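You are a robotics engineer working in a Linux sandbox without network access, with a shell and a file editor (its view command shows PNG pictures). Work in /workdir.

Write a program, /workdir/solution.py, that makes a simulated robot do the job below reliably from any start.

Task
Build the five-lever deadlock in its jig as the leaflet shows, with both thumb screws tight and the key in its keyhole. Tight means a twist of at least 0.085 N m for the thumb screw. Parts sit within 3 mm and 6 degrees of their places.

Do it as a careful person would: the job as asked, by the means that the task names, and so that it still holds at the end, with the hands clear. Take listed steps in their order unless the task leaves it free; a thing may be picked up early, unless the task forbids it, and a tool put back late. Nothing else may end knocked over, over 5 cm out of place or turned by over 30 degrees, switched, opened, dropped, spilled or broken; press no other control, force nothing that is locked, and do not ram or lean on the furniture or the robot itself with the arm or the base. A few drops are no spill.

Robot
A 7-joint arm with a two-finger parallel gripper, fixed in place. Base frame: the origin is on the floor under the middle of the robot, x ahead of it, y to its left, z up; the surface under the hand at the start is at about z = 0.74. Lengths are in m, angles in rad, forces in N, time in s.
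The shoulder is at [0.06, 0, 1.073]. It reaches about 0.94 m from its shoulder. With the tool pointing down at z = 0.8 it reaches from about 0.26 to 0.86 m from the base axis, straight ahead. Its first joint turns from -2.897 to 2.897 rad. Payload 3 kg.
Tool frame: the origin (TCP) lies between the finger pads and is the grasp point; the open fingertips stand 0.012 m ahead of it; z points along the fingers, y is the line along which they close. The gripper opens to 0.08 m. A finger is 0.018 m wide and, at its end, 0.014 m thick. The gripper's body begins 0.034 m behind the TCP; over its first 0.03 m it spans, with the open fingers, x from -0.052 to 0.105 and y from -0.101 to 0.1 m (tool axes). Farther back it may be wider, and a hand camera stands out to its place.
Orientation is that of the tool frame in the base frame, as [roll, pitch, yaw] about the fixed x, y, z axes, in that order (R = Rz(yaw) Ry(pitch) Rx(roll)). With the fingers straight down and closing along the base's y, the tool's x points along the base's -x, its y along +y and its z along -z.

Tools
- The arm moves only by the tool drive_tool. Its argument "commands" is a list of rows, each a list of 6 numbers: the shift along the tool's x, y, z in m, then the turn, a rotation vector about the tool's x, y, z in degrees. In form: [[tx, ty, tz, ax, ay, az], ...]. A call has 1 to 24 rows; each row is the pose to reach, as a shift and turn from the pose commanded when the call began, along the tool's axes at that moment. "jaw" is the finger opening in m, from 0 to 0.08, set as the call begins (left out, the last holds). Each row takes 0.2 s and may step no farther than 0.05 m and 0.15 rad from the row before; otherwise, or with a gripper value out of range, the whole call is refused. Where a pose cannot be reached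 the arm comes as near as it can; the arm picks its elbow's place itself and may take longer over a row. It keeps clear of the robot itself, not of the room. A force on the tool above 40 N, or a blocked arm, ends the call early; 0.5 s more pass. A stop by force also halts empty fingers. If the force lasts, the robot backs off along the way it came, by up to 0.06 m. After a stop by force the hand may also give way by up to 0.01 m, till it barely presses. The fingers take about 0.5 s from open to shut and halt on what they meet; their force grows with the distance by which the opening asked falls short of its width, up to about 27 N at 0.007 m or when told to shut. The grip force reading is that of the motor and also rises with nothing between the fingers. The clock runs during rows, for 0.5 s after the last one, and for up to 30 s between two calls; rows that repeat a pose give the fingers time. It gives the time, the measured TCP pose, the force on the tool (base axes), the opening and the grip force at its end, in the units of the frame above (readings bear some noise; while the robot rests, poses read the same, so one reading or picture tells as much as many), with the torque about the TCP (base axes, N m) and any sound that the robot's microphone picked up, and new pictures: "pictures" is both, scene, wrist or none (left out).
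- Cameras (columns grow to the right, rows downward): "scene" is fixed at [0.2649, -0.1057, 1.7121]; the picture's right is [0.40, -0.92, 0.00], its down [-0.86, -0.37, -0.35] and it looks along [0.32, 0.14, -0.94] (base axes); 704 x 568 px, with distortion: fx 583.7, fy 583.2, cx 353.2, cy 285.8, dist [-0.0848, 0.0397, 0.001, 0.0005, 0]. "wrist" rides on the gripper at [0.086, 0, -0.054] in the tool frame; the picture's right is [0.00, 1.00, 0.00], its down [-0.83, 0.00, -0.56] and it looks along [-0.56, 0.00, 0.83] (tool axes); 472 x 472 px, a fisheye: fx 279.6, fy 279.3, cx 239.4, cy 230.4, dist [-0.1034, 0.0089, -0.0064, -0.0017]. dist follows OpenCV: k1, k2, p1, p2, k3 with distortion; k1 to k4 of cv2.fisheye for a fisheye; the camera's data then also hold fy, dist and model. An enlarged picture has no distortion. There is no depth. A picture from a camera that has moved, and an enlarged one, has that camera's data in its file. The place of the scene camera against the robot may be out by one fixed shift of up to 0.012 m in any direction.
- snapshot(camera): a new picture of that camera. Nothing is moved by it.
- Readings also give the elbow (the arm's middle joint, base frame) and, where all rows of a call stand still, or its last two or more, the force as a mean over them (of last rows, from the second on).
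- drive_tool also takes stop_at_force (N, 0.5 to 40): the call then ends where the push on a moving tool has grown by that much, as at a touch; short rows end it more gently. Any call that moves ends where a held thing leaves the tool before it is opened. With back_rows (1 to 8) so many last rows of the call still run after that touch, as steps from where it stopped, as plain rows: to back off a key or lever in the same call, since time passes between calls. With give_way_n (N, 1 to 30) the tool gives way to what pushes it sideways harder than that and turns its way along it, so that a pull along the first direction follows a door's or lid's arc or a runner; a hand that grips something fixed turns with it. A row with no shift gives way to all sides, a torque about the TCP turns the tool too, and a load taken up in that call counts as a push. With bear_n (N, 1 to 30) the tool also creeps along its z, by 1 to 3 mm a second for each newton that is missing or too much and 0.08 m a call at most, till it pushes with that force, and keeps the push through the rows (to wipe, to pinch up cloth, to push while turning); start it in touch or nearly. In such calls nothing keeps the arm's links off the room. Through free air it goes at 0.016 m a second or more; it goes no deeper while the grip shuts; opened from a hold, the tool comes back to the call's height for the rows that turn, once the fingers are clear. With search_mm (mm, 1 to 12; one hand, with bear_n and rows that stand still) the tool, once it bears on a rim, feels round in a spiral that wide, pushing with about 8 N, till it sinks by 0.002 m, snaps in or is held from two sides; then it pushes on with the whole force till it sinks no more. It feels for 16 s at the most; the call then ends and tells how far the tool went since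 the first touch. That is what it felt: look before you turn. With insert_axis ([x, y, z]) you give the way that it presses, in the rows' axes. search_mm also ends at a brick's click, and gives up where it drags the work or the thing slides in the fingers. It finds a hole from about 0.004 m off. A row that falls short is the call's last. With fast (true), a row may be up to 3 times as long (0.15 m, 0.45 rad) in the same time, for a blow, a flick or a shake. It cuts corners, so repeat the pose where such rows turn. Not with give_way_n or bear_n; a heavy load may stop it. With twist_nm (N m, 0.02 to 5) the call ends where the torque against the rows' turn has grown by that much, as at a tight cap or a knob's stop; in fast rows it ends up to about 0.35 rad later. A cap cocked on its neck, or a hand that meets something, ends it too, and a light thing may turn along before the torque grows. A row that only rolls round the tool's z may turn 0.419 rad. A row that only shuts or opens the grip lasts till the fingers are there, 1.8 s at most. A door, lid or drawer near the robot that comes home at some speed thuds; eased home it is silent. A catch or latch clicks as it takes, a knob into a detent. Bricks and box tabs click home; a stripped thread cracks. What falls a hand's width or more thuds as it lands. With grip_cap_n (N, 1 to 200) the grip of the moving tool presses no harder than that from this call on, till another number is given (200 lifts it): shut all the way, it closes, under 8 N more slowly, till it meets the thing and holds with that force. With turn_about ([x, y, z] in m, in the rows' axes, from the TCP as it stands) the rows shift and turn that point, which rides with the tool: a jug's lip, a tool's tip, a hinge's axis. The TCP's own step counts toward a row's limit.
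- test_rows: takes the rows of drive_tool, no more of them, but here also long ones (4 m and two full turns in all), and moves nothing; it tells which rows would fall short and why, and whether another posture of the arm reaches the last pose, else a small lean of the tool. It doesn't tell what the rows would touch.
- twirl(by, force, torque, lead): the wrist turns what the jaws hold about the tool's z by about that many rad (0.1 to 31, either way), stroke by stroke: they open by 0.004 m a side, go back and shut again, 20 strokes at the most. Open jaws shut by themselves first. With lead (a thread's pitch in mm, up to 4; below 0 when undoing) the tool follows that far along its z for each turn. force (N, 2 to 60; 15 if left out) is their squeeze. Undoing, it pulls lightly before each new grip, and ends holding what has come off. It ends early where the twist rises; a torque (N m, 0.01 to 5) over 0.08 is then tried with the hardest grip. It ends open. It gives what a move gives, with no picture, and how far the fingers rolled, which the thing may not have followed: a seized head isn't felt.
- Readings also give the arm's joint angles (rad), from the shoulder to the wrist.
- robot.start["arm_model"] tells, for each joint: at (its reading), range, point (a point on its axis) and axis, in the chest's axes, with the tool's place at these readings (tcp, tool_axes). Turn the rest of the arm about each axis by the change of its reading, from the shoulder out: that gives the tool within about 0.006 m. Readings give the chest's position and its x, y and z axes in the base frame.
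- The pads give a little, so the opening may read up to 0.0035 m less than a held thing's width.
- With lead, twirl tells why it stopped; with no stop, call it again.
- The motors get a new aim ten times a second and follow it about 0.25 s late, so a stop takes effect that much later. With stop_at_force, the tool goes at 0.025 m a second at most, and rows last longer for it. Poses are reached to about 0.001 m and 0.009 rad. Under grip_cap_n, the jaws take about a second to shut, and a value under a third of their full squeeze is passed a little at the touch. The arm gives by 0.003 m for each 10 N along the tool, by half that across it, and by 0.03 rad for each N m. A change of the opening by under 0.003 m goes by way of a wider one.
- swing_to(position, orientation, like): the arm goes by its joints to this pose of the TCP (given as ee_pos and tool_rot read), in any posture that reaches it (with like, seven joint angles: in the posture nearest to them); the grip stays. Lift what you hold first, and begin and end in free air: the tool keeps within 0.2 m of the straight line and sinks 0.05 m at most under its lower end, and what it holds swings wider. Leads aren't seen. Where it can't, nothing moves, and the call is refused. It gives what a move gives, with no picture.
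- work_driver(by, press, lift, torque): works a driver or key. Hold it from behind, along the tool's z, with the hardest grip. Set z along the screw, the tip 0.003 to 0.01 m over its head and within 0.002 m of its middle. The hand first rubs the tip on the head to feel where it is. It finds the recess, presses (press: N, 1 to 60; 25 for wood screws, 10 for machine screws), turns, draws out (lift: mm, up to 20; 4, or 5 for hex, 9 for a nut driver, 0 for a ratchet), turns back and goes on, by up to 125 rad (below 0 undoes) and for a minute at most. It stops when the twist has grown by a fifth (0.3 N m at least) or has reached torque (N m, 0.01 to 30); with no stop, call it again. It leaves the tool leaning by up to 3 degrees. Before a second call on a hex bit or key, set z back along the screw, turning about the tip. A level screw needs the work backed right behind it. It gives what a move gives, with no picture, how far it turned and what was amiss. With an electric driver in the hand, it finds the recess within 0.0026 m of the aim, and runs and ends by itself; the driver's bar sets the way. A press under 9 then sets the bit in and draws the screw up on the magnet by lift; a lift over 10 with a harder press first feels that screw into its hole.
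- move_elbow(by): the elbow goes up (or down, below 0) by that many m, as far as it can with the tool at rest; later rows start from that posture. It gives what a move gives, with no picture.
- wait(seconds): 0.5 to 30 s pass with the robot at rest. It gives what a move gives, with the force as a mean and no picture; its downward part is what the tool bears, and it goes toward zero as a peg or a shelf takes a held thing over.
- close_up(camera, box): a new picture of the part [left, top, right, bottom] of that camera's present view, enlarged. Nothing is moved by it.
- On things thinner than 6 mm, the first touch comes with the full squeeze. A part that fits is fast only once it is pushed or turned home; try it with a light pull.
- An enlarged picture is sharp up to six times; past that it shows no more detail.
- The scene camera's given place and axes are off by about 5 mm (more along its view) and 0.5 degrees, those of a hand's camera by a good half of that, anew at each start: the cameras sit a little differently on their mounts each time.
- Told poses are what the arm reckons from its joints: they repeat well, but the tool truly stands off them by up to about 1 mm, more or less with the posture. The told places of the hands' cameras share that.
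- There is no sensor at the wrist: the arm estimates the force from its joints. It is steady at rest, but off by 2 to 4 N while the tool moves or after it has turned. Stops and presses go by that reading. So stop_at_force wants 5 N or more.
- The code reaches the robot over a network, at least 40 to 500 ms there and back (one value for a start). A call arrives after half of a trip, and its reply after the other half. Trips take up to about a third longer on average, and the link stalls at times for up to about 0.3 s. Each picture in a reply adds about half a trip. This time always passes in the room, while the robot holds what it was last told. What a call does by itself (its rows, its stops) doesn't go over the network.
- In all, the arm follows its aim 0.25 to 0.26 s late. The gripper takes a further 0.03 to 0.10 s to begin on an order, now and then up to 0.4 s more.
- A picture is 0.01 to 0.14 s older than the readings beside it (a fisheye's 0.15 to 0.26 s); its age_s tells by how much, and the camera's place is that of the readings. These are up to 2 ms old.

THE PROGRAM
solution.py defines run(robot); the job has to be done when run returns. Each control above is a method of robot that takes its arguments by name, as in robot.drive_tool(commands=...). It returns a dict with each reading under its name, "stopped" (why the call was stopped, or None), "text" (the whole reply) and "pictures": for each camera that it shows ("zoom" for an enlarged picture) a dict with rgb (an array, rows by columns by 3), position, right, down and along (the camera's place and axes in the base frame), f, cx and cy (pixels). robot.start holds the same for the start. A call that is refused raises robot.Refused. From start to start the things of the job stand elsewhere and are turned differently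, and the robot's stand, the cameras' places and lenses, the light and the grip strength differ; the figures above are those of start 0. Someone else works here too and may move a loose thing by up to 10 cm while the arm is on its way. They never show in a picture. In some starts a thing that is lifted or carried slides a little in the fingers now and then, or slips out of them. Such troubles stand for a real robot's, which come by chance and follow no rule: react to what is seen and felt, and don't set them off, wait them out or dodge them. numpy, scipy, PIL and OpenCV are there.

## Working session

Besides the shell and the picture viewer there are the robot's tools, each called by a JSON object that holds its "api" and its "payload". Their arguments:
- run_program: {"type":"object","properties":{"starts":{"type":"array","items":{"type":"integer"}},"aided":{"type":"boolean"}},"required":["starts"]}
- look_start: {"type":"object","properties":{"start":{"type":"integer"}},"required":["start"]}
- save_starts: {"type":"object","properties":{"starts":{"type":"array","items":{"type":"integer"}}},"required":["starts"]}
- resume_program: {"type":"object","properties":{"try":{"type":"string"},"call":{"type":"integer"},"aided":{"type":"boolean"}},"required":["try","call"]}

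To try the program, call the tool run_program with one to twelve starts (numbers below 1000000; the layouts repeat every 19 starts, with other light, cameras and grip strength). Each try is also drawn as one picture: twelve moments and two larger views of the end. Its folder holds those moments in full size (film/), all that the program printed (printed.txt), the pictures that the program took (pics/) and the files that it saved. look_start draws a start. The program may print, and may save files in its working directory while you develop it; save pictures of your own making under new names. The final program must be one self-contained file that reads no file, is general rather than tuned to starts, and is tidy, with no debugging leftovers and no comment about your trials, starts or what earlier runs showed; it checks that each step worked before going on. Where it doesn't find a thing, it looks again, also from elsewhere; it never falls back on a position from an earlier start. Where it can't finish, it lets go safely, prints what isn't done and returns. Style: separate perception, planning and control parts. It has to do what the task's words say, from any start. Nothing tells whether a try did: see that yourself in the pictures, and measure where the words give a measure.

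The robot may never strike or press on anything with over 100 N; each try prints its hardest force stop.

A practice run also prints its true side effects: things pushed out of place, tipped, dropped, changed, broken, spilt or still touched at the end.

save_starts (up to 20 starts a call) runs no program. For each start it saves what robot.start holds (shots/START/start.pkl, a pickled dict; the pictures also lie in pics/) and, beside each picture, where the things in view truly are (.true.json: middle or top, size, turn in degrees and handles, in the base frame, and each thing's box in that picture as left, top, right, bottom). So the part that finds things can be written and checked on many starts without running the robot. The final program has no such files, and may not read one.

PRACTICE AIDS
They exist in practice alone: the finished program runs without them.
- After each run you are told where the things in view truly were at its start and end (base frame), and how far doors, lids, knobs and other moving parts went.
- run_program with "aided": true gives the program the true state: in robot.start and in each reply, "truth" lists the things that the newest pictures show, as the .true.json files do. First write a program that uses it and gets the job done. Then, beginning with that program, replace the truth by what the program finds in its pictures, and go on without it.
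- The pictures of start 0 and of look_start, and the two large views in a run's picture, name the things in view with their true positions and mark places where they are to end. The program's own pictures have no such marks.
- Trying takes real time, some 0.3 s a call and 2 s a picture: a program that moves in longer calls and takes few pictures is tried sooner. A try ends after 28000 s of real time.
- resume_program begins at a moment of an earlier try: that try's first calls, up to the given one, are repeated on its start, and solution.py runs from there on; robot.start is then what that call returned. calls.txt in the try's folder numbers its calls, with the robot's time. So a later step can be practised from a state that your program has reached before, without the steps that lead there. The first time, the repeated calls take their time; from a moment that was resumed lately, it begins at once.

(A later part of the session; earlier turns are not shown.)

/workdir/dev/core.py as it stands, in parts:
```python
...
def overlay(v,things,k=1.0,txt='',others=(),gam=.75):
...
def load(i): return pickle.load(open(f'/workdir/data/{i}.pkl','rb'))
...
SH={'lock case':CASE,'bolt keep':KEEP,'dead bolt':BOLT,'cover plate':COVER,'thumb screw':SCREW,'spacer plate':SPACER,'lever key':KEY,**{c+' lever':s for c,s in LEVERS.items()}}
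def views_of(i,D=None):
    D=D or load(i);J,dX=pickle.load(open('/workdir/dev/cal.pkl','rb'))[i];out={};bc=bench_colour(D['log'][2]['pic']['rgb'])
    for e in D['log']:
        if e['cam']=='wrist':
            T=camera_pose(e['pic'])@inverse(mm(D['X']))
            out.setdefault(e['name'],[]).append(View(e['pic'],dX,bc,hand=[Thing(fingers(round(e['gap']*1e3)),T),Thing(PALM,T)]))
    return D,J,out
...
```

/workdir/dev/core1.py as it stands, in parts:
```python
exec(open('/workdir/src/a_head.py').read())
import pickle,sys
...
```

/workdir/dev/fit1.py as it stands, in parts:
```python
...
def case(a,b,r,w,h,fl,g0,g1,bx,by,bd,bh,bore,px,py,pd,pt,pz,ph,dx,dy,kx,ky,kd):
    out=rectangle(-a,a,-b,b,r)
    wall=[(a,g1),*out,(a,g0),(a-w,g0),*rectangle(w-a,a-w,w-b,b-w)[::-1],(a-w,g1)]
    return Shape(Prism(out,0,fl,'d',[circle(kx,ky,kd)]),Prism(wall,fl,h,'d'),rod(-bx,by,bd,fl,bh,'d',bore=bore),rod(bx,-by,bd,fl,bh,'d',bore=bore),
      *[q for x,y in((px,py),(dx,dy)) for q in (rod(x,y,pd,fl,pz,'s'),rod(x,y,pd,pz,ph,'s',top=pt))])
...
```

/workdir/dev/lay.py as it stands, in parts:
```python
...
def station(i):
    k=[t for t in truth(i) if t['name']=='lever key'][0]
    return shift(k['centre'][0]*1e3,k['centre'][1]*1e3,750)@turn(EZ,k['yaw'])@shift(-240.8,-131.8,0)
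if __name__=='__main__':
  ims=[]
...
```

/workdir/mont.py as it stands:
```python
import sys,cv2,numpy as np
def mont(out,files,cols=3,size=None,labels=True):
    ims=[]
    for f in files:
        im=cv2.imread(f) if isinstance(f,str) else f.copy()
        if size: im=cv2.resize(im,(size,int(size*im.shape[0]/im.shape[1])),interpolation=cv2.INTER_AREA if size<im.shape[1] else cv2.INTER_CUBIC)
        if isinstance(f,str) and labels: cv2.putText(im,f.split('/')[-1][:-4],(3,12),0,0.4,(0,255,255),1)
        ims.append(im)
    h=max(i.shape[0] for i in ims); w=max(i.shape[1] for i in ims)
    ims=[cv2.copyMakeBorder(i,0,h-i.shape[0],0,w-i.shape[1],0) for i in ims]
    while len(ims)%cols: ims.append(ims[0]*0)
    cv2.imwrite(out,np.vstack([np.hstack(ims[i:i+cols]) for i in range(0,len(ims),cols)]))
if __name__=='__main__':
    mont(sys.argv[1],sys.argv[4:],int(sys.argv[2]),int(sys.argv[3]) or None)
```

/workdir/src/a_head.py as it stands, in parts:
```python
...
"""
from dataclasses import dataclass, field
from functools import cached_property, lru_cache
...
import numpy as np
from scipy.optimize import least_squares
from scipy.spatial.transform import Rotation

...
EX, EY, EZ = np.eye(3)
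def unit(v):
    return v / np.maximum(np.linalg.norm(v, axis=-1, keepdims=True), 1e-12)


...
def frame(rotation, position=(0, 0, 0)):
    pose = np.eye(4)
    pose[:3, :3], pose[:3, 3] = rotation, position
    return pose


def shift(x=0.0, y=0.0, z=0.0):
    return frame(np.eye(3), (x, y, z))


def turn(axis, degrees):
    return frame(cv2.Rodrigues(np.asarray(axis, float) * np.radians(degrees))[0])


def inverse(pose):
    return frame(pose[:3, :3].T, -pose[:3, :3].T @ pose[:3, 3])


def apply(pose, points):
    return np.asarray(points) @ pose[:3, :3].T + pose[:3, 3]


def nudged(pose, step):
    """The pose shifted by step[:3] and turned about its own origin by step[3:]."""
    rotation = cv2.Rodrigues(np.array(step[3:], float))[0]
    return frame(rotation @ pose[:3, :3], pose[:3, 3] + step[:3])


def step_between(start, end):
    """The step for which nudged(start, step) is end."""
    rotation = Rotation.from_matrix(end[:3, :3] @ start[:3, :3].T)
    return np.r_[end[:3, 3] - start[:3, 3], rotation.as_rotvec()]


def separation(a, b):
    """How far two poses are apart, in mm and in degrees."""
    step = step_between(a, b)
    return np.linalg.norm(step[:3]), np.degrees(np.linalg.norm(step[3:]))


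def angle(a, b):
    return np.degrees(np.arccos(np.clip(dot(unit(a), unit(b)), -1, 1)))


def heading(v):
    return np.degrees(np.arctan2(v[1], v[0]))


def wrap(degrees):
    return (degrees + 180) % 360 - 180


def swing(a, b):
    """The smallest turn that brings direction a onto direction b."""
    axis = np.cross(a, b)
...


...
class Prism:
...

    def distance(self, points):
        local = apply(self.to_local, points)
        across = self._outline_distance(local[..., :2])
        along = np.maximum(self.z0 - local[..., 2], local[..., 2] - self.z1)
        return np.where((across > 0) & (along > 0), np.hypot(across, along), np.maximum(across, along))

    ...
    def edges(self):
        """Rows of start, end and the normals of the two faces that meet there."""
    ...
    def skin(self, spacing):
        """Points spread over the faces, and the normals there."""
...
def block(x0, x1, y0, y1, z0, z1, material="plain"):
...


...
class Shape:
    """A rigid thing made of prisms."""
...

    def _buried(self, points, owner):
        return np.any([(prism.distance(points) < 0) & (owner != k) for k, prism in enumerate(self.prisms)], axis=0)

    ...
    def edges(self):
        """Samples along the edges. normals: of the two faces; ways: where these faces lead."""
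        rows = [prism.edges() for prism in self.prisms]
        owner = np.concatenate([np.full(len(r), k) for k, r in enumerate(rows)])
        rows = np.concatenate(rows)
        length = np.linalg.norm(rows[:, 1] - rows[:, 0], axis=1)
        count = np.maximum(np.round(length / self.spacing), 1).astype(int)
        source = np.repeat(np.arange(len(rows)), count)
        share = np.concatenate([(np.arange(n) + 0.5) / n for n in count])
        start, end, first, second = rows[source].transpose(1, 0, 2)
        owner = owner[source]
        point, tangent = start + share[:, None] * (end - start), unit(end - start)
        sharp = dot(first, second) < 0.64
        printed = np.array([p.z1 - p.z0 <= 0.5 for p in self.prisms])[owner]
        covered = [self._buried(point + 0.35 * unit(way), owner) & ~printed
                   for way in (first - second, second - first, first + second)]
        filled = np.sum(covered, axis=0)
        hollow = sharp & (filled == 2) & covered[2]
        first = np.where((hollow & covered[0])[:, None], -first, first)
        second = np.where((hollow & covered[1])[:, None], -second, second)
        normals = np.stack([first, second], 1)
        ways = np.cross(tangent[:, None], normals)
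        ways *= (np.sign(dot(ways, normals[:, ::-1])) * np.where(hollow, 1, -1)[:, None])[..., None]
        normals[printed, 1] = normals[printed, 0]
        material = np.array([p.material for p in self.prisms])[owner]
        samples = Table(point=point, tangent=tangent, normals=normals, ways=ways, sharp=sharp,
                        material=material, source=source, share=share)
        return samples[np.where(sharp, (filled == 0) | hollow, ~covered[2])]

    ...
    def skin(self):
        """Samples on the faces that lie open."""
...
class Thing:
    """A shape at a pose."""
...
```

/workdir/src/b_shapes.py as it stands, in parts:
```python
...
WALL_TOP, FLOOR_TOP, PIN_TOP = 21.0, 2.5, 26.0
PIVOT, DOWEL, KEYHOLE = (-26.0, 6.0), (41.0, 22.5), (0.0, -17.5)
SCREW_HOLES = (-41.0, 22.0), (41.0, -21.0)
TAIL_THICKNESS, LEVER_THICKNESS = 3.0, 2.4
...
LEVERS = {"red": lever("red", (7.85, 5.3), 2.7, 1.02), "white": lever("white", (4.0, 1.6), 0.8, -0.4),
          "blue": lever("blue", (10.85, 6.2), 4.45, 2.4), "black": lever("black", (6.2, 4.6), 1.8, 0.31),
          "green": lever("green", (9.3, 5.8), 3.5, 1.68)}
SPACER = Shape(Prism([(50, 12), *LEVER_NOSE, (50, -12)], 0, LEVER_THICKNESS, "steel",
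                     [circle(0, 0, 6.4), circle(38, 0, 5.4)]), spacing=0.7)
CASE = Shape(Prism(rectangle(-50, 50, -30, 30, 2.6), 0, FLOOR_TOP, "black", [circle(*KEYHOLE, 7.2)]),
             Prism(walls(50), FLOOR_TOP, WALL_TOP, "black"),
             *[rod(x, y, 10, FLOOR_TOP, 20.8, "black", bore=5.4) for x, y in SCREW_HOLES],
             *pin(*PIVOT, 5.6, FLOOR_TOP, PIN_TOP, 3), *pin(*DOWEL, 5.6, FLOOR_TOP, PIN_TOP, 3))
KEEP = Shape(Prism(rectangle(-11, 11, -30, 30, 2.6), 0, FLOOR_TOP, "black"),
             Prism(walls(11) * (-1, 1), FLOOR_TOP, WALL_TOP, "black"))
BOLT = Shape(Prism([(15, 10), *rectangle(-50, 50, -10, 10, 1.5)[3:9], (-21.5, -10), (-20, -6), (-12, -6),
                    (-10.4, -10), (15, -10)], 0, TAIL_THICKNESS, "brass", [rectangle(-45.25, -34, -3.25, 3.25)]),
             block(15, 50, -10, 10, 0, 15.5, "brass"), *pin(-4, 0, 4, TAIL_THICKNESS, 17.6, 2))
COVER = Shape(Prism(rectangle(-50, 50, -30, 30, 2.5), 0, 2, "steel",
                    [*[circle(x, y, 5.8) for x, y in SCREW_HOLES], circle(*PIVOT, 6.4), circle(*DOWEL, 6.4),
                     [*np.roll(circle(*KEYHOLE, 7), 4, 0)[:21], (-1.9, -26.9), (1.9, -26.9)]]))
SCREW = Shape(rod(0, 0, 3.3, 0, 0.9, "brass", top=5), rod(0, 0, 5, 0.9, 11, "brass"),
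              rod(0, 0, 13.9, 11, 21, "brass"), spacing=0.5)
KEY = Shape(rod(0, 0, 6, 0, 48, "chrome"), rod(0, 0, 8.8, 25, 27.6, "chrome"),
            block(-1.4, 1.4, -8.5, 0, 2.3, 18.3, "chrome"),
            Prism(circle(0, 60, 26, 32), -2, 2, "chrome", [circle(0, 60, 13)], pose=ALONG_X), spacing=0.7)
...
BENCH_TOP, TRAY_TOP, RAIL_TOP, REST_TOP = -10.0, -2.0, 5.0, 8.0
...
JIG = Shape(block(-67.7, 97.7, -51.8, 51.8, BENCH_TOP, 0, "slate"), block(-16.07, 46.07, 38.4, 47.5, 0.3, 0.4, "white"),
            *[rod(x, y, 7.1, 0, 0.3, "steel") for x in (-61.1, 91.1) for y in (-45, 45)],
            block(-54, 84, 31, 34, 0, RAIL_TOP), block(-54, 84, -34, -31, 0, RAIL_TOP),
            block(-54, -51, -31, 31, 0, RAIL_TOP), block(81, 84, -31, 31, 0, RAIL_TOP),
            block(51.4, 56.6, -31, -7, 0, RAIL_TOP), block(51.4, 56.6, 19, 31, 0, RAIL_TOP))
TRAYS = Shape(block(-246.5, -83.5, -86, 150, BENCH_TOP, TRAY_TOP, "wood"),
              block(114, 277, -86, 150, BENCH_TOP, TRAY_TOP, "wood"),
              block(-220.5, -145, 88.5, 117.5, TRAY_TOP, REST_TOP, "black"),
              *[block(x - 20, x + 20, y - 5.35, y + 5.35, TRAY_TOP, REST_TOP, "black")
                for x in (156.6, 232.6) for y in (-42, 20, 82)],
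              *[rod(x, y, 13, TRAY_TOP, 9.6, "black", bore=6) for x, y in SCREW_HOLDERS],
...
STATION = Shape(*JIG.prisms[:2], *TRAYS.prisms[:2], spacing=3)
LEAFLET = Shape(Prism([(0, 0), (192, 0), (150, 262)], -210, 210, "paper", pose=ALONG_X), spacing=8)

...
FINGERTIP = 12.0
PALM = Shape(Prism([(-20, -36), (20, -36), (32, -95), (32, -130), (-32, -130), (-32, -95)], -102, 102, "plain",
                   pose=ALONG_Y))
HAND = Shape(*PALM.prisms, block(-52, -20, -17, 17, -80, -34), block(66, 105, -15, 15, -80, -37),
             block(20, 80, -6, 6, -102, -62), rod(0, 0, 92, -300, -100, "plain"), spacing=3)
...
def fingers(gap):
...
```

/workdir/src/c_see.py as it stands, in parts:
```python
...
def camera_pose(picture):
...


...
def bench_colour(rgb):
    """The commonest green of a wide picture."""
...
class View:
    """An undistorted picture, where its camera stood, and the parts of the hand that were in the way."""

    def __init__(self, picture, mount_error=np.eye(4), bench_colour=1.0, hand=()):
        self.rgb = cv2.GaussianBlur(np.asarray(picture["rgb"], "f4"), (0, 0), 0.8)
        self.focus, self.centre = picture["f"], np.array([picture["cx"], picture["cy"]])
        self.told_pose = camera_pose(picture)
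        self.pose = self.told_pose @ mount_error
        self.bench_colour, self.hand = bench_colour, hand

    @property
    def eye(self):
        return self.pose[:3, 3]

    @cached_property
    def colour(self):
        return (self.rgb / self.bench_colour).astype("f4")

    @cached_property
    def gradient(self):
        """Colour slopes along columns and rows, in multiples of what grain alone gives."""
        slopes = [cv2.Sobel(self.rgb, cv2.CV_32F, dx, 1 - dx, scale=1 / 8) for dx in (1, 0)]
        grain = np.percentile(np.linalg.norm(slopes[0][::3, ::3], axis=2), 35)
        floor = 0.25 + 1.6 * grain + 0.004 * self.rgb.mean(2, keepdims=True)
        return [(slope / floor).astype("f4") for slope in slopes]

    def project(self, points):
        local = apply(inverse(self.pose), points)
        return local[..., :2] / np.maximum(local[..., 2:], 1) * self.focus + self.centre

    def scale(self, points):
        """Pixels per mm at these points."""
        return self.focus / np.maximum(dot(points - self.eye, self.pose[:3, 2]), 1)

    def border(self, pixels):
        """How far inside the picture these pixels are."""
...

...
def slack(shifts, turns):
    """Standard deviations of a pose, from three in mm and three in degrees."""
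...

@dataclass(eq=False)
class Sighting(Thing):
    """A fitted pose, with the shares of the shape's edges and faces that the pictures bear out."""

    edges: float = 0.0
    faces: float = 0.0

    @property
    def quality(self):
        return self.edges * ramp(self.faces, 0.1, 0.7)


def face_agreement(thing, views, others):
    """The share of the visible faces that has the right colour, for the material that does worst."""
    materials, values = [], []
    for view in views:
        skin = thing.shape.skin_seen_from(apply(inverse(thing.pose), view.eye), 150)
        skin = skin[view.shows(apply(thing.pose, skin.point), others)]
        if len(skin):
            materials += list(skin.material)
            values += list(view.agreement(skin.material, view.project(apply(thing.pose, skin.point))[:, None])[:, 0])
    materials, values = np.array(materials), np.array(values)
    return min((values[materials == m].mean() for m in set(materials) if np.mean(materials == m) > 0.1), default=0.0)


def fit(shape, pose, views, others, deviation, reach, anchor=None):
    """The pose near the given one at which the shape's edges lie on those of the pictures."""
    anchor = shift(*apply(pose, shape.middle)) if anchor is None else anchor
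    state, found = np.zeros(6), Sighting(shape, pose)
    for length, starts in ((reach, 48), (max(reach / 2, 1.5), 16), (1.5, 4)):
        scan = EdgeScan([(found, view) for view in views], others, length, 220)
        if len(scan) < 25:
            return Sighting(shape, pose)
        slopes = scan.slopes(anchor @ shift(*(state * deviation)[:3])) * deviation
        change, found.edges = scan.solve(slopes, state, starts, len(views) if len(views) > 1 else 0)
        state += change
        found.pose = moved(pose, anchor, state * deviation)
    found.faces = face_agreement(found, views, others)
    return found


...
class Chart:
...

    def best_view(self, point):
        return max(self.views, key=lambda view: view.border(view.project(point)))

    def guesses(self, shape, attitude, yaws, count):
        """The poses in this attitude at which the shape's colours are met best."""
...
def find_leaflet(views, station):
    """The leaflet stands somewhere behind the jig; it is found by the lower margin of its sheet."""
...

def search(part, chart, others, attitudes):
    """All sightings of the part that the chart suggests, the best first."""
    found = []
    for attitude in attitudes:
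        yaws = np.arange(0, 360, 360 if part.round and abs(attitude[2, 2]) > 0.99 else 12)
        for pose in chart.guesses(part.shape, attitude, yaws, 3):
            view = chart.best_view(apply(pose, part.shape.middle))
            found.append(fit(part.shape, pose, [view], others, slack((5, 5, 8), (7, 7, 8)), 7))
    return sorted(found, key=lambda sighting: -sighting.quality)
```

```bash
cd /workdir && python - <<'E'
import re
p='src/a_head.py';s=open(p).read()
s=s.replace("from scipy.optimize import least_squares\n","").replace("from dataclasses import dataclass, field","from dataclasses import dataclass")
s=s.replace('''    def _buried(self, points, owner):''','''    @cached_property
    def hull(self):
        """Points that stand for the whole surface in tests for room."""
        return np.concatenate([self.corners, self.edges.point[::3], self.skin.point[::2]])

    def _buried(self, points, owner):''')
s=s.replace('''    @cached_property
    def middle(self):
        return (self.corners.min(0) + self.corners.max(0)) / 2
''','''    @cached_property
    def middle(self):
        return (self.corners.min(0) + self.corners.max(0)) / 2

    @cached_property
    def half_size(self):
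        return self.corners.max(0) - self.middle
''')
s=s.replace('''    def distance(self, points):
        return self.shape.distance(apply(inverse(self.pose), points))
''','''    @property
    def bottom(self):
        return apply(self.pose, self.shape.corners)[:, 2].min()

    @property
    def tilt(self):
        return angle(self.pose[:3, 2], EZ)

    @property
    def hull(self):
        return apply(self.pose, self.shape.hull)

    def distance(self, points, enough):
        """How near the points come to this thing, counted up to enough."""
        local = apply(inverse(self.pose), points)
        local = local[(np.abs(local - self.shape.middle) < self.shape.half_size + enough).all(1)]
        return min(self.shape.distance(local).min(), enough) if len(local) else enough
''')
s=s.replace('''sharp=sharp,
                        material=material, source=source, share=share)''','''sharp=sharp, material=material)''')
open(p,'w').write(s)

p='src/b_shapes.py';s=open(p).read()
s=s.replace('''LEAFLET = Shape(''','''BENCH = Shape(block(-800, 800, -350, 500, -90, BENCH_TOP))
NEIGHBOURS = Shape(block(-600, -284, -62, 105, BENCH_TOP, 70), block(-750, -310, 190, 400, BENCH_TOP, 260),
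                   block(308, 600, -225, -65, BENCH_TOP, 45), block(338, 750, 30, 240, BENCH_TOP, 260))
LEAFLET = Shape(''')
s+='''

@dataclass(eq=False)
class Pinch:
    """A way to hold a part: the pads close along axis on point, which lies depth behind the fingertips.

    tilts are turns of the hand about that axis. Only a final pinch leaves room to put the part in the lock.
    """

    point: tuple
    axis: np.ndarray
    width: float
    depth: float
    tilts: tuple = (0,)
    final: bool = True


@dataclass(eq=False)
class Part:
    """seat: its pose in the built lock; fall: how far above that it may be let go; attitudes: how it may lie."""

    name: str
    shape: Shape
    seat: np.ndarray
    pinches: list
    fall: float
    attitudes: list

    @property
    def round(self):
        return self.shape is SCREW


def attitudes(axis, *degrees):
    return [turn(axis, d) for d in (0, *degrees)]


def plate(name, shape, layer):
    pinches = [Pinch((x, 0, 1.2), EY, 24, 1.5) for x in (13, 10)]
    pinches.append(Pinch((21, 0, 1.2), EX, 58, 5, ANY_TILT, final=False))
    height = FLOOR_TOP + TAIL_THICKNESS + layer * LEVER_THICKNESS
    return Part(name, shape, shift(*PIVOT, height), pinches, WALL_TOP + 2 - height, attitudes(EX, 35, -35))


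ANY_TILT = tuple(range(-175, 180, 5))
LOCK_CASE = Part("lock case", CASE, shift(), [Pinch((x, 0, 15), EY, 60, 7) for x in (0, 18, -18)], 1.5, attitudes(EX))
BOLT_KEEP = Part("bolt keep", KEEP, shift(69),
                 [Pinch((0, 0, 15), EY, 60, 7), Pinch((0, 0, 10.5), EY, 60, 5, ANY_TILT, final=False),
                  Pinch((0, -17, 15), EX, 22, 7, final=False)], 1.5, attitudes(EY))
DEAD_BOLT = Part("dead bolt", BOLT, shift(16, PIVOT[1], FLOOR_TOP),
                 [Pinch((38.5, 0, 13), EY, 20, 3), Pinch((25, 0, 8), EY, 20, 3, final=False)], 11, attitudes(EX, 35, -35))
STACK = [plate(f"{colour} lever", shape, layer) for layer, (colour, shape) in enumerate(LEVERS.items())]
SPACER_PLATE = plate("spacer plate", SPACER, len(STACK))
COVER_PLATE = Part("cover plate", COVER, shift(z=WALL_TOP), [Pinch((x, 0, 1), EY, 60, 1.4) for x in (0, 10, -10)], 3,
                   attitudes(EX))
THUMB_SCREWS = [Part(f"thumb screw {k + 1}", SCREW, shift(*hole, WALL_TOP - 9),
                     [Pinch((0, 0, 18), EY, 14, 3), Pinch((0, 0, 16), EY, 14, 5, ANY_TILT)], 12, attitudes(EX, 90, 180))
                for k, hole in enumerate(SCREW_HOLES)]
LEVER_KEY = Part("key", KEY, shift(*KEYHOLE), [Pinch((0, 0, 64), EX, 4, 8), Pinch((0, 0, 60), EY, 26, 2, ANY_TILT)], 3,
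                 attitudes(EY, 90, -90))
LEAFLET_ORDER = [LOCK_CASE, BOLT_KEEP, DEAD_BOLT, *STACK, SPACER_PLATE, COVER_PLATE, *THUMB_SCREWS, LEVER_KEY]
'''
open(p,'w').write(s)

p='src/c_see.py';s=open(p).read()
s=s.replace('''    def best_view(self, point):
        return max(self.views, key=lambda view: view.border(view.project(point)))
''','''    def views_of(self, point, radius):
        """The view that shows this place best, and the next one if it shows enough of it."""
        margins = {view: view.border(view.project(point)) / view.scale(point) for view in self.views}
        best, *others = sorted(margins, key=margins.get, reverse=True)
        return [best] + [view for view in others if margins[view] > 0.7 * radius][:2]
''')
s=s[:s.index('def search(')]+'''def search(part, chart, others, hints=()):
    """The best sighting of the part, from the hinted poses and those that the chart suggests."""
    poses = list(hints)
    for attitude in part.attitudes:
        yaws = np.arange(0, 360, 360 if part.round and abs(attitude[2, 2]) > 0.99 else 12)
        poses += chart.guesses(part.shape, attitude, yaws, 3)
    found = [fit(part.shape, pose, chart.views_of(apply(pose, part.shape.middle), part.shape.radius), others,
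                 slack((5, 5, 8), (7, 7, 8)), 7) for pose in poses]
    return max(found, key=lambda sighting: sighting.quality, default=Sighting(part.shape, np.eye(4)))
'''
open(p,'w').write(s)
E
cat > src/d_plan.py <<'E'


# =============================================================================
# Planning
# =============================================================================

DOWN = frame(np.diag([-1.0, 1.0, -1.0]))
WRIST_MIDDLE = 45.0    # the tool's yaw against the arm's heading with the last joint in mid range


class Trouble(Exception):
    """The job cannot go on."""


def tool_pose(position, yaw, pointing=-EZ):
    return shift(*position) @ swing(-EZ, pointing) @ turn(EZ, yaw) @ DOWN


def tool_yaw(tool):
    """The tool's yaw, counted so that the wrist can go from any value to any other."""
    middle = heading(tool[:3, 3]) + WRIST_MIDDLE
    return middle + wrap(heading(-(swing(tool[:3, 2], -EZ) @ tool)[:3, 0]) - middle)


def raised(pose, height):
    return shift(z=height) @ pose


def line(start, end, stride, degrees):
    """Poses on the straight way from start to end, at most that far apart."""
    a, b = (np.r_[pose[:3, 3], tool_yaw(pose), pose[:3, 2]] for pose in (start, end))
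    turning = abs(b[3] - a[3]) + 1.5 * angle(a[4:], b[4:])
    count = int(max(np.linalg.norm(b[:3] - a[:3]) / stride, turning / degrees)) + 1
    return [tool_pose(p[:3], p[3], unit(p[4:])) for p in np.linspace(a, b, count + 1)[1:]]


class Kinematics:
    """The arm's postures with the elbow straight up."""

    JOINT_MARGIN = 0.25

    def __init__(self, model, chest, tool):
        self.rest, self.tool = np.array(model["at"]), tool
        self.low, self.high = np.array(model["range"]).T
        self.points = apply(chest, 1000 * np.array(model["point"]))
        self.axes = unit(np.array(model["axis"]) @ chest[:3, :3].T)

    def forward(self, joints):
        """The tool's pose, and a point and a direction for each joint."""
        motion, points, axes = np.eye(4), [], []
        for point, axis, change in zip(self.points, self.axes, joints - self.rest):
            points.append(apply(motion, point))
            axes.append(motion[:3, :3] @ axis)
            rotation = cv2.Rodrigues(axis * change)[0]
            motion = motion @ frame(rotation, point - rotation @ point)
        return motion @ self.tool, np.array(points), np.array(axes)

    def solve(self, tool):
        """Joint angles that reach the pose well inside their ranges, or None."""
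        azimuth = heading(tool[:3, 3] - self.points[0])
        joints = np.radians([azimuth, 30, 0, 110, 0, 40, azimuth - tool_yaw(tool)])
        free = [0, 1, 3, 4, 5, 6]
        for _ in range(25):
            pose, points, axes = self.forward(joints)
            miss = step_between(pose, tool) * (1, 1, 1, 300, 300, 300)
            if np.linalg.norm(miss) < 1:
                margin = np.minimum(joints - self.low, self.high - joints).min()
                return joints if margin > self.JOINT_MARGIN else None
            slopes = np.c_[np.cross(axes, pose[:3, 3] - points), 300 * axes][free]
            step = np.linalg.solve(slopes @ slopes.T + 300 * np.eye(6), slopes @ miss)
            joints[free] += step / max(1, np.abs(step).max() / 0.5)
        return None


class World:
    """What is known of the things round the jig."""

    AMPLE = 6.0           # more room than this makes no difference
    HAND_MARGIN = 5.0     # the hand's body keeps that much farther off than the fingers
    WRIST_RADIUS = 65.0

    def __init__(self, station, kinematics):
        self.station, self.kinematics = station, kinematics
        self.leaflet = Thing(LEAFLET, station @ shift(0, 170, BENCH_TOP))
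        self.sightings, self.built = {}, []

    def place(self, x, y, z=0.0):
        return apply(self.station, (x, y, z))

    @property
    def facing(self):
        """The tool yaw at which the hand camera looks toward the leaflet."""
        return heading(self.station[:3, 1])

    def seat(self, part):
        """Case and keep go by the jig, all else by the case."""
        return (self.station if part in (LOCK_CASE, BOLT_KEEP) else self.sightings[LOCK_CASE].pose) @ part.seat

    def scenery(self, *without):
        """The things that may hide a part."""
        return [Thing(JIG, self.station), Thing(TRAYS, self.station), *self.cutouts(*without)]

    def cutouts(self, *without):
        """The things that could be mistaken for a part."""
        return [self.leaflet, *[seen for part, seen in self.sightings.items() if part not in without]]

    def obstacles(self, *without):
        return [Thing(BENCH, self.station), Thing(NEIGHBOURS, self.station),
                Thing(LEAFLET, self.leaflet.pose @ shift(y=-12)), *self.scenery(*without)]

    def room(self, tool, gap, things, load=None):
        """The room that each thing leaves to the hand, and to its load (a Thing in the tool frame)."""
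        bodies = [(apply(tool, fingers(round(gap)).hull), 0), (apply(tool, HAND.hull), self.HAND_MARGIN)]
        if load:
            bodies.append((apply(tool, load.hull), 0))
        joints = self.kinematics.solve(tool)
        if joints is None:
            return np.full(len(things), -np.inf)
        bodies.append((self.kinematics.forward(joints)[1][5:], self.WRIST_RADIUS))
        return np.array([min(thing.distance(points, margin + self.AMPLE) - margin for points, margin in bodies)
                         for thing in things])


def lifted(world, tool, gap, load, height):
    """The tool pose, raised if need be till fingers and load are that high above the jig."""
    lowest = min(Thing(fingers(round(gap)), tool).bottom, Thing(HAND, tool).bottom,
                 Thing(load.shape, tool @ load.pose).bottom if load else np.inf)
    return raised(tool, max(world.station[2, 3] + height - lowest, 0))


CARRY_HEIGHTS = 40, 60, 85, 130


def plan_route(world, start, end, gap, load=None, without=()):
    """Corners of a free way: up, across and down, drawing back from the leaflet if need be."""
    things = world.obstacles(*without)

    def drawn_back(tool):
        x, y, z = apply(inverse(world.station), tool[:3, 3])
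        return frame(tool[:3, :3], world.place(np.clip(x, -170, 170), min(y, 0), z))

    def room(corners):
        return min(world.room(tool, gap, things, load).min()
                   for a, b in zip(corners, corners[1:]) for tool in line(a, b, 20, 10))

    routes = []
    for height, roundabout in product(CARRY_HEIGHTS, (False, True)):
        up, over = (lifted(world, tool, gap, load, height) for tool in (start, end))
        corners = [up, drawn_back(up), drawn_back(over), over] if roundabout else [up, over]
        routes.append((room(corners), [*corners, end]))
        if routes[-1][0] >= world.AMPLE - 1:
            break
    best_room, corners = max(routes, key=lambda route: route[0])
    if best_room < 0:
        raise Trouble("there is no free way for the hand")
    return corners


def viewpoint(point, yaw, mount, distance, slant):
    """The tool pose at which the hand camera sees the point from that far and that many degrees off the vertical."""
    eye = point + distance * apply(turn(EZ, yaw) @ turn(EY, -slant), EZ)
    return tool_pose(eye, yaw) @ shift(*-mount[:3, 3])


def plan_views(world, point, mount, turned=0):
    """Two free tool poses from which the hand camera sees the point from different sides."""
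    things, tools = world.obstacles(), []
    for side in (-1, 1):
        options = (viewpoint(point, world.facing + swerve + side * 45, mount, distance, 27)
                   for distance in (175, 215, 270) for swerve in (turned, turned / 2, 0, -side * 25))
        tools += [next((tool for tool in options if world.room(tool, 80, things).min() >= world.AMPLE), None)]
    return [tool for tool in tools if tool is not None]


@dataclass(eq=False)
class Transfer:
    """grip: the tool's pose in the part's frame; the part is let go by fall above goal."""

    part: Part
    pinch: Pinch
    grip: np.ndarray
    source: np.ndarray
    goal: np.ndarray
    cost: float
    opening: float = 0.0
    fall: float = 0.0
    blockers: tuple = ()

    @property
    def release_gap(self):
        return self.pinch.width + 6


def approach(tool):
    """The way up that passes between the open fingers."""
    return unit(EZ - tool[:3, 1] * tool[2, 1])


def grips(pinch, pose):
    """Tool poses in the frame of a part that lies at pose. A slanted hand holds with its pads' lower corner."""
    for side, tilt in product((1, -1), pinch.tilts):
        closing = side * pinch.axis
        grip = frame(np.column_stack([np.cross(closing, -EZ), closing, -EZ]), pinch.point) @ turn(EY, tilt)
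        slope, _, steepness = (pose @ grip)[2, :3]
        if steepness < -0.6:
            yield grip @ shift(np.clip(15 * slope, -4.5, 4.5) * (tilt != 0), 0, pinch.depth - FINGERTIP)


def spins(part, pose):
    """The poses that come to the same for this part; a round part that lies has its y axis level."""
    if not part.round:
        return [pose]
    level = pose @ turn(EZ, heading(pose[2, :2]))
    return [level @ turn(EZ, d) for d in range(0, 360, 20 if abs(pose[2, 2]) > 0.95 else 180)]


class TransferPlanner:
    """Finds the easiest way to take a part from where it lies to one of some goals."""

    SOFT_TOUCH = 1.5    # room is measured with the fingers that much higher, as they may brush what the part lies on
    NEEDED = 0.9

    def __init__(self, world, part):
        self.world, self.part = world, part
        self.things = world.obstacles(part)
        loose = {seen: other for other, seen in world.sightings.items() if other not in world.built}
        self.owners = np.array([loose.get(thing) for thing in self.things])
        self.fixed = np.array([owner in (None, LEVER_KEY) for owner in self.owners])
        self.picks = {}

    def best(self, goals, final):
        best = None
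        for transfer in sorted(self._candidates(goals, final), key=lambda candidate: candidate.cost):
            if best and transfer.cost >= best.cost:
                break
            if self._assess(transfer) and (not best or transfer.cost < best.cost):
                best = transfer
        return best

    def _candidates(self, goals, final):
        part = self.part
        sources = spins(part, self.world.sightings[part].pose)
        for (rank, pinch), source in product(enumerate(part.pinches), sources[:(len(sources) + 1) // 2]):
            for grip in grips(pinch, source) if pinch.final or not final else ():
                cost = rank + self._strain(source @ grip)
                for k, goal in enumerate(goals):
                    for spun in spins(part, goal):
                        if (spun @ grip)[2, 2] < -0.3:
                            yield Transfer(part, pinch, grip, source, spun, cost + 0.2 * k + self._strain(spun @ grip))

    @staticmethod
    def _strain(tool):
        return (angle(tool[:3, 2], -EZ) / 25) ** 2 + ((tool_yaw(tool) - heading(tool[:3, 3]) - 20) / 100) ** 2

    def _pick_room(self, tool, width):
        """The opening that leaves most room, and that room."""
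        key = tool.round(2).tobytes()
        if key not in self.picks:
            options = []
            for spare in (14, 9, 5):
                room = np.min([self.world.room(shift(*back * approach(tool)) @ tool, width + spare, self.things)
                               for back in (self.SOFT_TOUCH, 20)], axis=0)
                options.append((width + spare, np.minimum(room, spare / 2)))
                if room.min() >= spare / 2 - 2 or room.min() < -8:
                    break
            self.picks[key] = max(options, key=lambda option: option[1].min().round(1))
        return self.picks[key]

    def _assess(self, transfer):
        """Fills in the transfer's details; False if something fixed is in its way."""
        transfer.opening, pick_room = self._pick_room(transfer.source @ transfer.grip, transfer.pinch.width)
        if pick_room[self.fixed].min() < self.NEEDED:
            return False
        while True:
            tool = raised(transfer.goal @ transfer.grip, transfer.fall)
            release_room = self.world.room(tool, transfer.release_gap, self.things) + 0.4
            lack = self.NEEDED - release_room[self.fixed].min()
            if lack <= 0:
                break
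            transfer.fall += max(lack, 0.25)
            if transfer.fall > self.part.fall:
                return False
        landed = Thing(self.part.shape, transfer.goal).hull
        landing_room = [self.world.AMPLE if fixed else thing.distance(landed, self.world.AMPLE)
                        for thing, fixed in zip(self.things, self.fixed)]
        room = np.min([pick_room, release_room, landing_room], axis=0)
        transfer.blockers = tuple(self.owners[(room < 1.5) & ~self.fixed])
        transfer.cost += 20 * len(transfer.blockers) + 0.5 * (self.world.AMPLE - np.maximum(room, 0)).sum()
        return True


def parking_poses(world, part):
    """Poses on the free bench in front of the jig, the nearest first, in which the part is righted as far as it can be."""
    seen = world.sightings[part]
    level = swing(seen.pose[:3, 2], EZ)
    if seen.tilt > 65:
        share = 0 if part.shape in (SCREW, KEY) and seen.tilt < 130 else 65 / seen.tilt
        level = nudged(np.eye(4), share * step_between(np.eye(4), level))
    attitude = level @ frame(seen.pose[:3, :3]) @ shift(*-part.shape.middle)
    to_seat = heading(world.station[:3, 0]) - heading(attitude[:3, 0])
    height = BENCH_TOP - Thing(part.shape, attitude).bottom
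    others = world.scenery(part)
    spots = [world.place(x, y, height) for x in range(-200, 201, 25) for y in range(-240, -99, 20)]
    spots = [spot for spot in spots if np.linalg.norm(spot[:2]) > 420 and np.linalg.norm(spot - seen.middle) > 20]
    wanted = part.shape.radius + 35
    spots.sort(key=lambda spot: (-min(thing.distance(spot[None], wanted) for thing in others),
                                 np.linalg.norm(spot - seen.middle)))
    return [shift(*spot) @ turn(EZ, to_seat + yaw) @ attitude for spot in spots[:1] for yaw in (0, 45, -45, 90, -90, 180)]
E
cat > src/e_control.py <<'E'


# =============================================================================
# Control
# =============================================================================


class Arm:
    """Moves the tool. Rows count from the measured pose, so each move also makes up for what the last one missed."""

    ROWS_PER_CALL = 20

    def __init__(self, robot):
        self.robot = robot
        self._note(robot.start)
        chest = frame(np.array(robot.start["chest axes"]).T, 1000 * np.array(robot.start["chest position"]))
        self.kinematics = Kinematics(robot.start["arm_model"], chest, self.pose)

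    def _note(self, reply):
        self.pose = frame(Rotation.from_euler("xyz", reply["tool_rot"]).as_matrix(), 1000 * np.array(reply["ee_pos"]))
        self.force, self.torque = np.array(reply["contact_force"]), np.array(reply["wrist_torque"])
        self.gap, self.joints = 1000 * reply["finger_gap"], np.array(reply["joint angles"])
        return reply

    def drive(self, poses, rest=1, gap=None, **options):
        """One row for each pose, then some at rest; False if the robot stopped on the way."""
        poses, start = [*poses, *[poses[-1]] * rest], self.pose
        if gap is not None:
            options["jaw"] = float(np.clip(gap, 0, 80)) / 1000
        for first in range(0, len(poses), self.ROWS_PER_CALL):
            batch = poses[first:first + self.ROWS_PER_CALL]
            steps = [step_between(np.eye(4), inverse(start) @ pose) for pose in batch]
            rows = [[*(step[:3] / 1000).tolist(), *np.degrees(step[3:]).tolist()] for step in steps]
            if self._note(self.robot.drive_tool(commands=rows, **options))["stopped"]:
                return False
            start = batch[-1]
        return True

    def move(self, *corners, stride=35.0, **options):
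        poses = [pose for a, b in zip((self.pose, *corners), corners) for pose in line(a, b, stride, 7.5)]
        return self.drive(poses, **options)

    def settle(self, target, tolerance=0.3):
        """Goes to a near pose and corrects what friction leaves undone."""
        for _ in range(4):
            distance, degrees = separation(self.pose, target)
            if distance < tolerance and degrees < 0.2:
                break
            self.move(target, stride=8.0)

    def set_gap(self, gap, **options):
        self.drive([self.pose], rest=2, gap=gap, **options)

    def straighten_elbow(self):
        joints = self.kinematics.solve(self.pose)
        angles = Rotation.from_matrix(self.pose[:3, :3]).as_euler("xyz")
        self._note(self.robot.swing_to(position=(self.pose[:3, 3] / 1000).tolist(), orientation=angles.tolist(),
                                       like=joints.tolist()))

    def twirl(self, **options):
        return self._note(self.robot.twirl(**options))


class Cameras:
    """Takes enlarged pictures and turns them into views."""

    def __init__(self, robot, arm):
        self.robot, self.arm = robot, arm
        self.lens = robot.start["pictures"]["wrist"]
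        self.mount = inverse(arm.pose) @ camera_pose(self.lens)
        self.mount_error, self.bench_colour = np.eye(4), 1.0

    def _enlarge(self, camera, box):
        height, width = self.robot.start["pictures"][camera]["rgb"].shape[:2]
        box = np.clip(np.round(box), 0, [width - 1, height - 1] * 2).astype(int).tolist()
        return self.robot.close_up(camera=camera, box=box)["pictures"]["zoom"]

    def overview(self):
        picture = self._enlarge("scene", [0, 0, np.inf, np.inf])
        return View(picture, bench_colour=bench_colour(picture["rgb"]))

    def look(self, point, radius):
        """What the hand camera shows within radius of the point."""
        lens = self.lens
        matrix = np.array([[lens["f"], 0, lens["cx"]], [0, lens["fy"], lens["cy"]], [0, 0, 1]])
        rim = apply(inverse(self.arm.pose @ self.mount @ self.mount_error), point) + radius * np.array([EX, -EX, EY, -EY])
        pixels = cv2.fisheye.projectPoints(rim[None], np.zeros(3), np.zeros(3), matrix, np.array(lens["dist"]))[0][0]
        picture = self._enlarge("wrist", [*pixels.min(0), *pixels.max(0)])
        tool = camera_pose(picture) @ inverse(self.mount)
        hand = Thing(fingers(round(self.arm.gap)), tool), Thing(PALM, tool)
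        return View(picture, self.mount_error, self.bench_colour, hand)
E
cat > dev/plan_t.py <<'E'
from core import *
G=pickle.load(open('gt.pkl','rb'));C=pickle.load(open('cal.pkl','rb'))
if not os.path.exists('leaf.pkl'):
    pickle.dump([find_leaflet(V['survey'],J).pose for i in range(19) for D,J,V in [views_of(i)]],open('leaf.pkl','wb'))
LF=pickle.load(open('leaf.pkl','rb'))
from types import SimpleNamespace as NS
def world_of(i):
    arm=Arm(NS(start=pickle.load(open(f'../shots/{i}/start.pkl','rb'))))
    w=World(C[i][0],arm.kinematics);w.leaflet=Thing(LEAFLET,LF[i]);left=list(LEAFLET_ORDER)
    for n,p in G[i]:
        part=next((q for q in left if q.shape is SH[n]),None)
        if part: left.remove(part);w.sightings[part]=Sighting(part.shape,p)
    return w
if __name__=='__main__':
  for i in map(int,sys.argv[1:] or range(19)):
    w=world_of(i);out=[];t=time.time()
    def d(tr): return f"{tr.part.name[:3]}{tr.part.name[-1]} p{tr.part.pinches.index(tr.pinch)} c{tr.cost:.0f} o{tr.opening-tr.pinch.width:.0f} f{tr.fall:.1f} t{angle((tr.source@tr.grip)[:3,2],-EZ):.0f}/{angle((tr.goal@tr.grip)[:3,2],-EZ):.0f}"
    def go(tr):
        plan_route(w,tr.source@tr.grip,tr.goal@tr.grip,tr.pinch.width,Thing(tr.part.shape,inverse(tr.grip)),[tr.part])
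        w.sightings[tr.part]=Sighting(tr.part.shape,tr.goal)
    for part in LEAFLET_ORDER:
        for k in range(5):
            tr=TransferPlanner(w,part).best([raised(w.seat(part),8 if part.round else 0)],True)
            if tr and not tr.blockers:
                go(tr);w.built.append(part)
                if len(sys.argv)>1 or tr.cost>10: out.append(d(tr))
                break
            for _ in range(3):
                q=tr.blockers[0] if tr else part
                tr=TransferPlanner(w,q).best(parking_poses(w,q),False)
                if not tr or not tr.blockers: break
            if not tr or tr.blockers: out.append('FAIL '+q.name);w.sightings.pop(q);w.sightings[part]=Sighting(part.shape,w.seat(part));w.built.append(part);break
            out.append('PARK '+d(tr));go(tr)
            if w.sightings[q].tilt>100:
                s=w.sightings[q];s.pose=shift(*s.middle[:2],747)@swing(s.pose[:3,2],unit(s.pose[:3,2]*[1,1,0]))@frame(s.pose[:3,:3])@shift(*-s.shape.middle)
    print(i,*out,f'{time.time()-t:.0f}s',sep=' | ')
E
cd dev; python plan_t.py 0
```

```text
0 | loce p0 c3 o14 f0.0 t0/0 | PARK thu2 p0 c0 o14 f0.0 t1/0 | bolp p0 c3 o14 f0.0 t0/0 | deat p0 c6 o14 f9.3 t0/0 | PARK redr p2 c9 o14 f5.7 t20/20 | redr p0 c7 o14 f16.6 t0/0 | whir p0 c3 o14 f14.2 t0/0 | FAIL blue lever | blar p0 c4 o14 f9.4 t0/0 | grer p0 c3 o14 f7.0 t0/0 | spae p0 c4 o14 f4.6 t0/0 | cove p0 c2 o14 f0.0 t0/0 | thu1 p0 c0 o14 f0.0 t1/0 | thu2 p0 c0 o14 f0.0 t0/0 | keyy p1 c3 o14 f0.0 t0/0 | 9s
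```

```bash
cd /workdir/dev; cat > q.py <<'E'
from core import *
import json
ims=[]
for i in range(19):
    D,J,V=views_of(i)
    vs=V['survey'][6:]+V['lever key']+V['wide']
    names={t['name']:t for t in D['truth']}
    if i==0: print(list(names))
    for n,t in names.items():
        if 'leaflet' in n: print(i,n,apply(inverse(J),1e3*np.array(t['centre'])),t['size'],wrap(t['yaw']-heading(J[:3,0])))
    if i in(0,1,12):
        th=Thing(LEAFLET,J@shift(341+210,36,-10))
        ims+=[overlay(v,[th],1,str(i)) for v in (V['survey'][7],V['survey'][8],View(D['log'][-1]['pic']))]
mont('../pics/a.png',ims,3,440)
E
python q.py
```

```text
['lock case', 'bolt keep', 'dead bolt', 'red lever', 'white lever', 'blue lever', 'black lever', 'green lever', 'spacer plate', 'cover plate', 'lever key', 'thumb screw', 'locking bar', 'rivet', 'shackle', 'lock cylinder', 'deadlock leaflet', 'face cap', 'detent ring', 'contact rotor', 'ignition housing', 'ignition lock leaflet']
0 deadlock leaflet [ 91.03 305.76 123.35] [0.42, 0.193, 0.265] 0.04387366295318884
0 ignition lock leaflet [550.17 130.11 123.43] [0.42, 0.193, 0.265] 0.04387366295318884
1 deadlock leaflet [-61.68 300.2  123.63] [0.42, 0.193, 0.265] -0.9798600899504208
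1 ignition lock leaflet [549.32 129.29 123.66] [0.42, 0.193, 0.265] 0.020139910049579157
2 deadlock leaflet [-43.02 313.15 122.09] [0.42, 0.193, 0.265] 2.0102599104543515
2 ignition lock leaflet [553.81 135.07 122.12] [0.42, 0.193, 0.265] -1.9897400895456485
3 deadlock leaflet [ 85.08 288.07 122.99] [0.42, 0.193, 0.265] -2.9171169996592994
3 ignition lock leaflet [549.31 130.75 122.83] [0.42, 0.193, 0.265] 0.08288300034070062
4 deadlock leaflet [-66.06 275.49 123.47] [0.42, 0.193, 0.265] -2.993161588201019
4 ignition lock leaflet [549.85 129.19 123.36] [0.42, 0.193, 0.265] 0.006838411798980815
5 deadlock leaflet [  7.03 298.85 123.11] [0.42, 0.193, 0.265] 1.9994725635607438
5 ignition lock leaflet [551.03 128.85 122.9 ] [0.42, 0.193, 0.265] -0.0005274364392562347
6 deadlock leaflet [-17.72 300.15 122.94] [0.42, 0.193, 0.265] 6.739717523515651
6 ignition lock leaflet [551.49 125.56 123.07] [0.42, 0.193, 0.265] -0.260282476484349
7 deadlock leaflet [ 77.49 271.77 122.85] [0.42, 0.193, 0.265] -1.8104698799839127
7 ignition lock leaflet [548.96 130.33 122.66] [0.42, 0.193, 0.265] 0.18953012001608727
8 deadlock leaflet [-40.52 305.75 122.72] [0.42, 0.193, 0.265] 3.010154647151552
8 ignition lock leaflet [559.14 131.91 122.27] [0.42, 0.193, 0.265] -0.9898453528484481
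9 deadlock leaflet [-62.31 321.47 122.71] [0.42, 0.193, 0.265] -2.1142345556744715
9 ignition lock leaflet [551.07 127.91 122.84] [0.42, 0.193, 0.265] -0.1142345556744715
10 deadlock leaflet [-76.78 322.74 122.38] [0.42, 0.193, 0.265] -0.01652786094007297
10 ignition lock leaflet [551.17 129.55 122.32] [0.42, 0.193, 0.265] -0.01652786094007297
11 deadlock leaflet [ 67.18 316.41 122.86] [0.42, 0.193, 0.265] 1.9497382410999649
12 deadlock leaflet [ 25.48 292.16 122.81] [0.42, 0.193, 0.265] 3.938503221496603
12 ignition lock leaflet [565.53 126.12 122.7 ] [0.42, 0.193, 0.265] -1.0614967785033969
13 deadlock leaflet [-12.1  312.23 123.43] [0.42, 0.193, 0.265] 2.949620749236857
13 ignition lock leaflet [550.74 127.73 123.62] [0.42, 0.193, 0.265] -0.05037925076314309
14 deadlock leaflet [ 98.13 294.93 123.31] [0.42, 0.193, 0.265] 1.8734879689582726
14 ignition lock leaflet [551.02 127.76 123.34] [0.42, 0.193, 0.265] -0.12651203104172737
15 deadlock leaflet [ 17.31 276.29 123.09] [0.42, 0.193, 0.265] 1.1814331868247905
15 ignition lock leaflet [549.52 129.48 123.27] [0.42, 0.193, 0.265] 0.18143318682479048
16 deadlock leaflet [-13.52 317.77 122.48] [0.42, 0.193, 0.265] 0.9252372635897927
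16 ignition lock leaflet [549.79 126.83 122.42] [0.42, 0.193, 0.265] -0.07476273641020725
17 deadlock leaflet [ 40.83 303.75 123.03] [0.42, 0.193, 0.265] 2.9607298894551377
18 deadlock leaflet [-34.93 308.43 122.69] [0.42, 0.193, 0.265] -3.0679639814701716
18 ignition lock leaflet [548.85 128.74 122.53] [0.42, 0.193, 0.265] -0.06796398147017157
```

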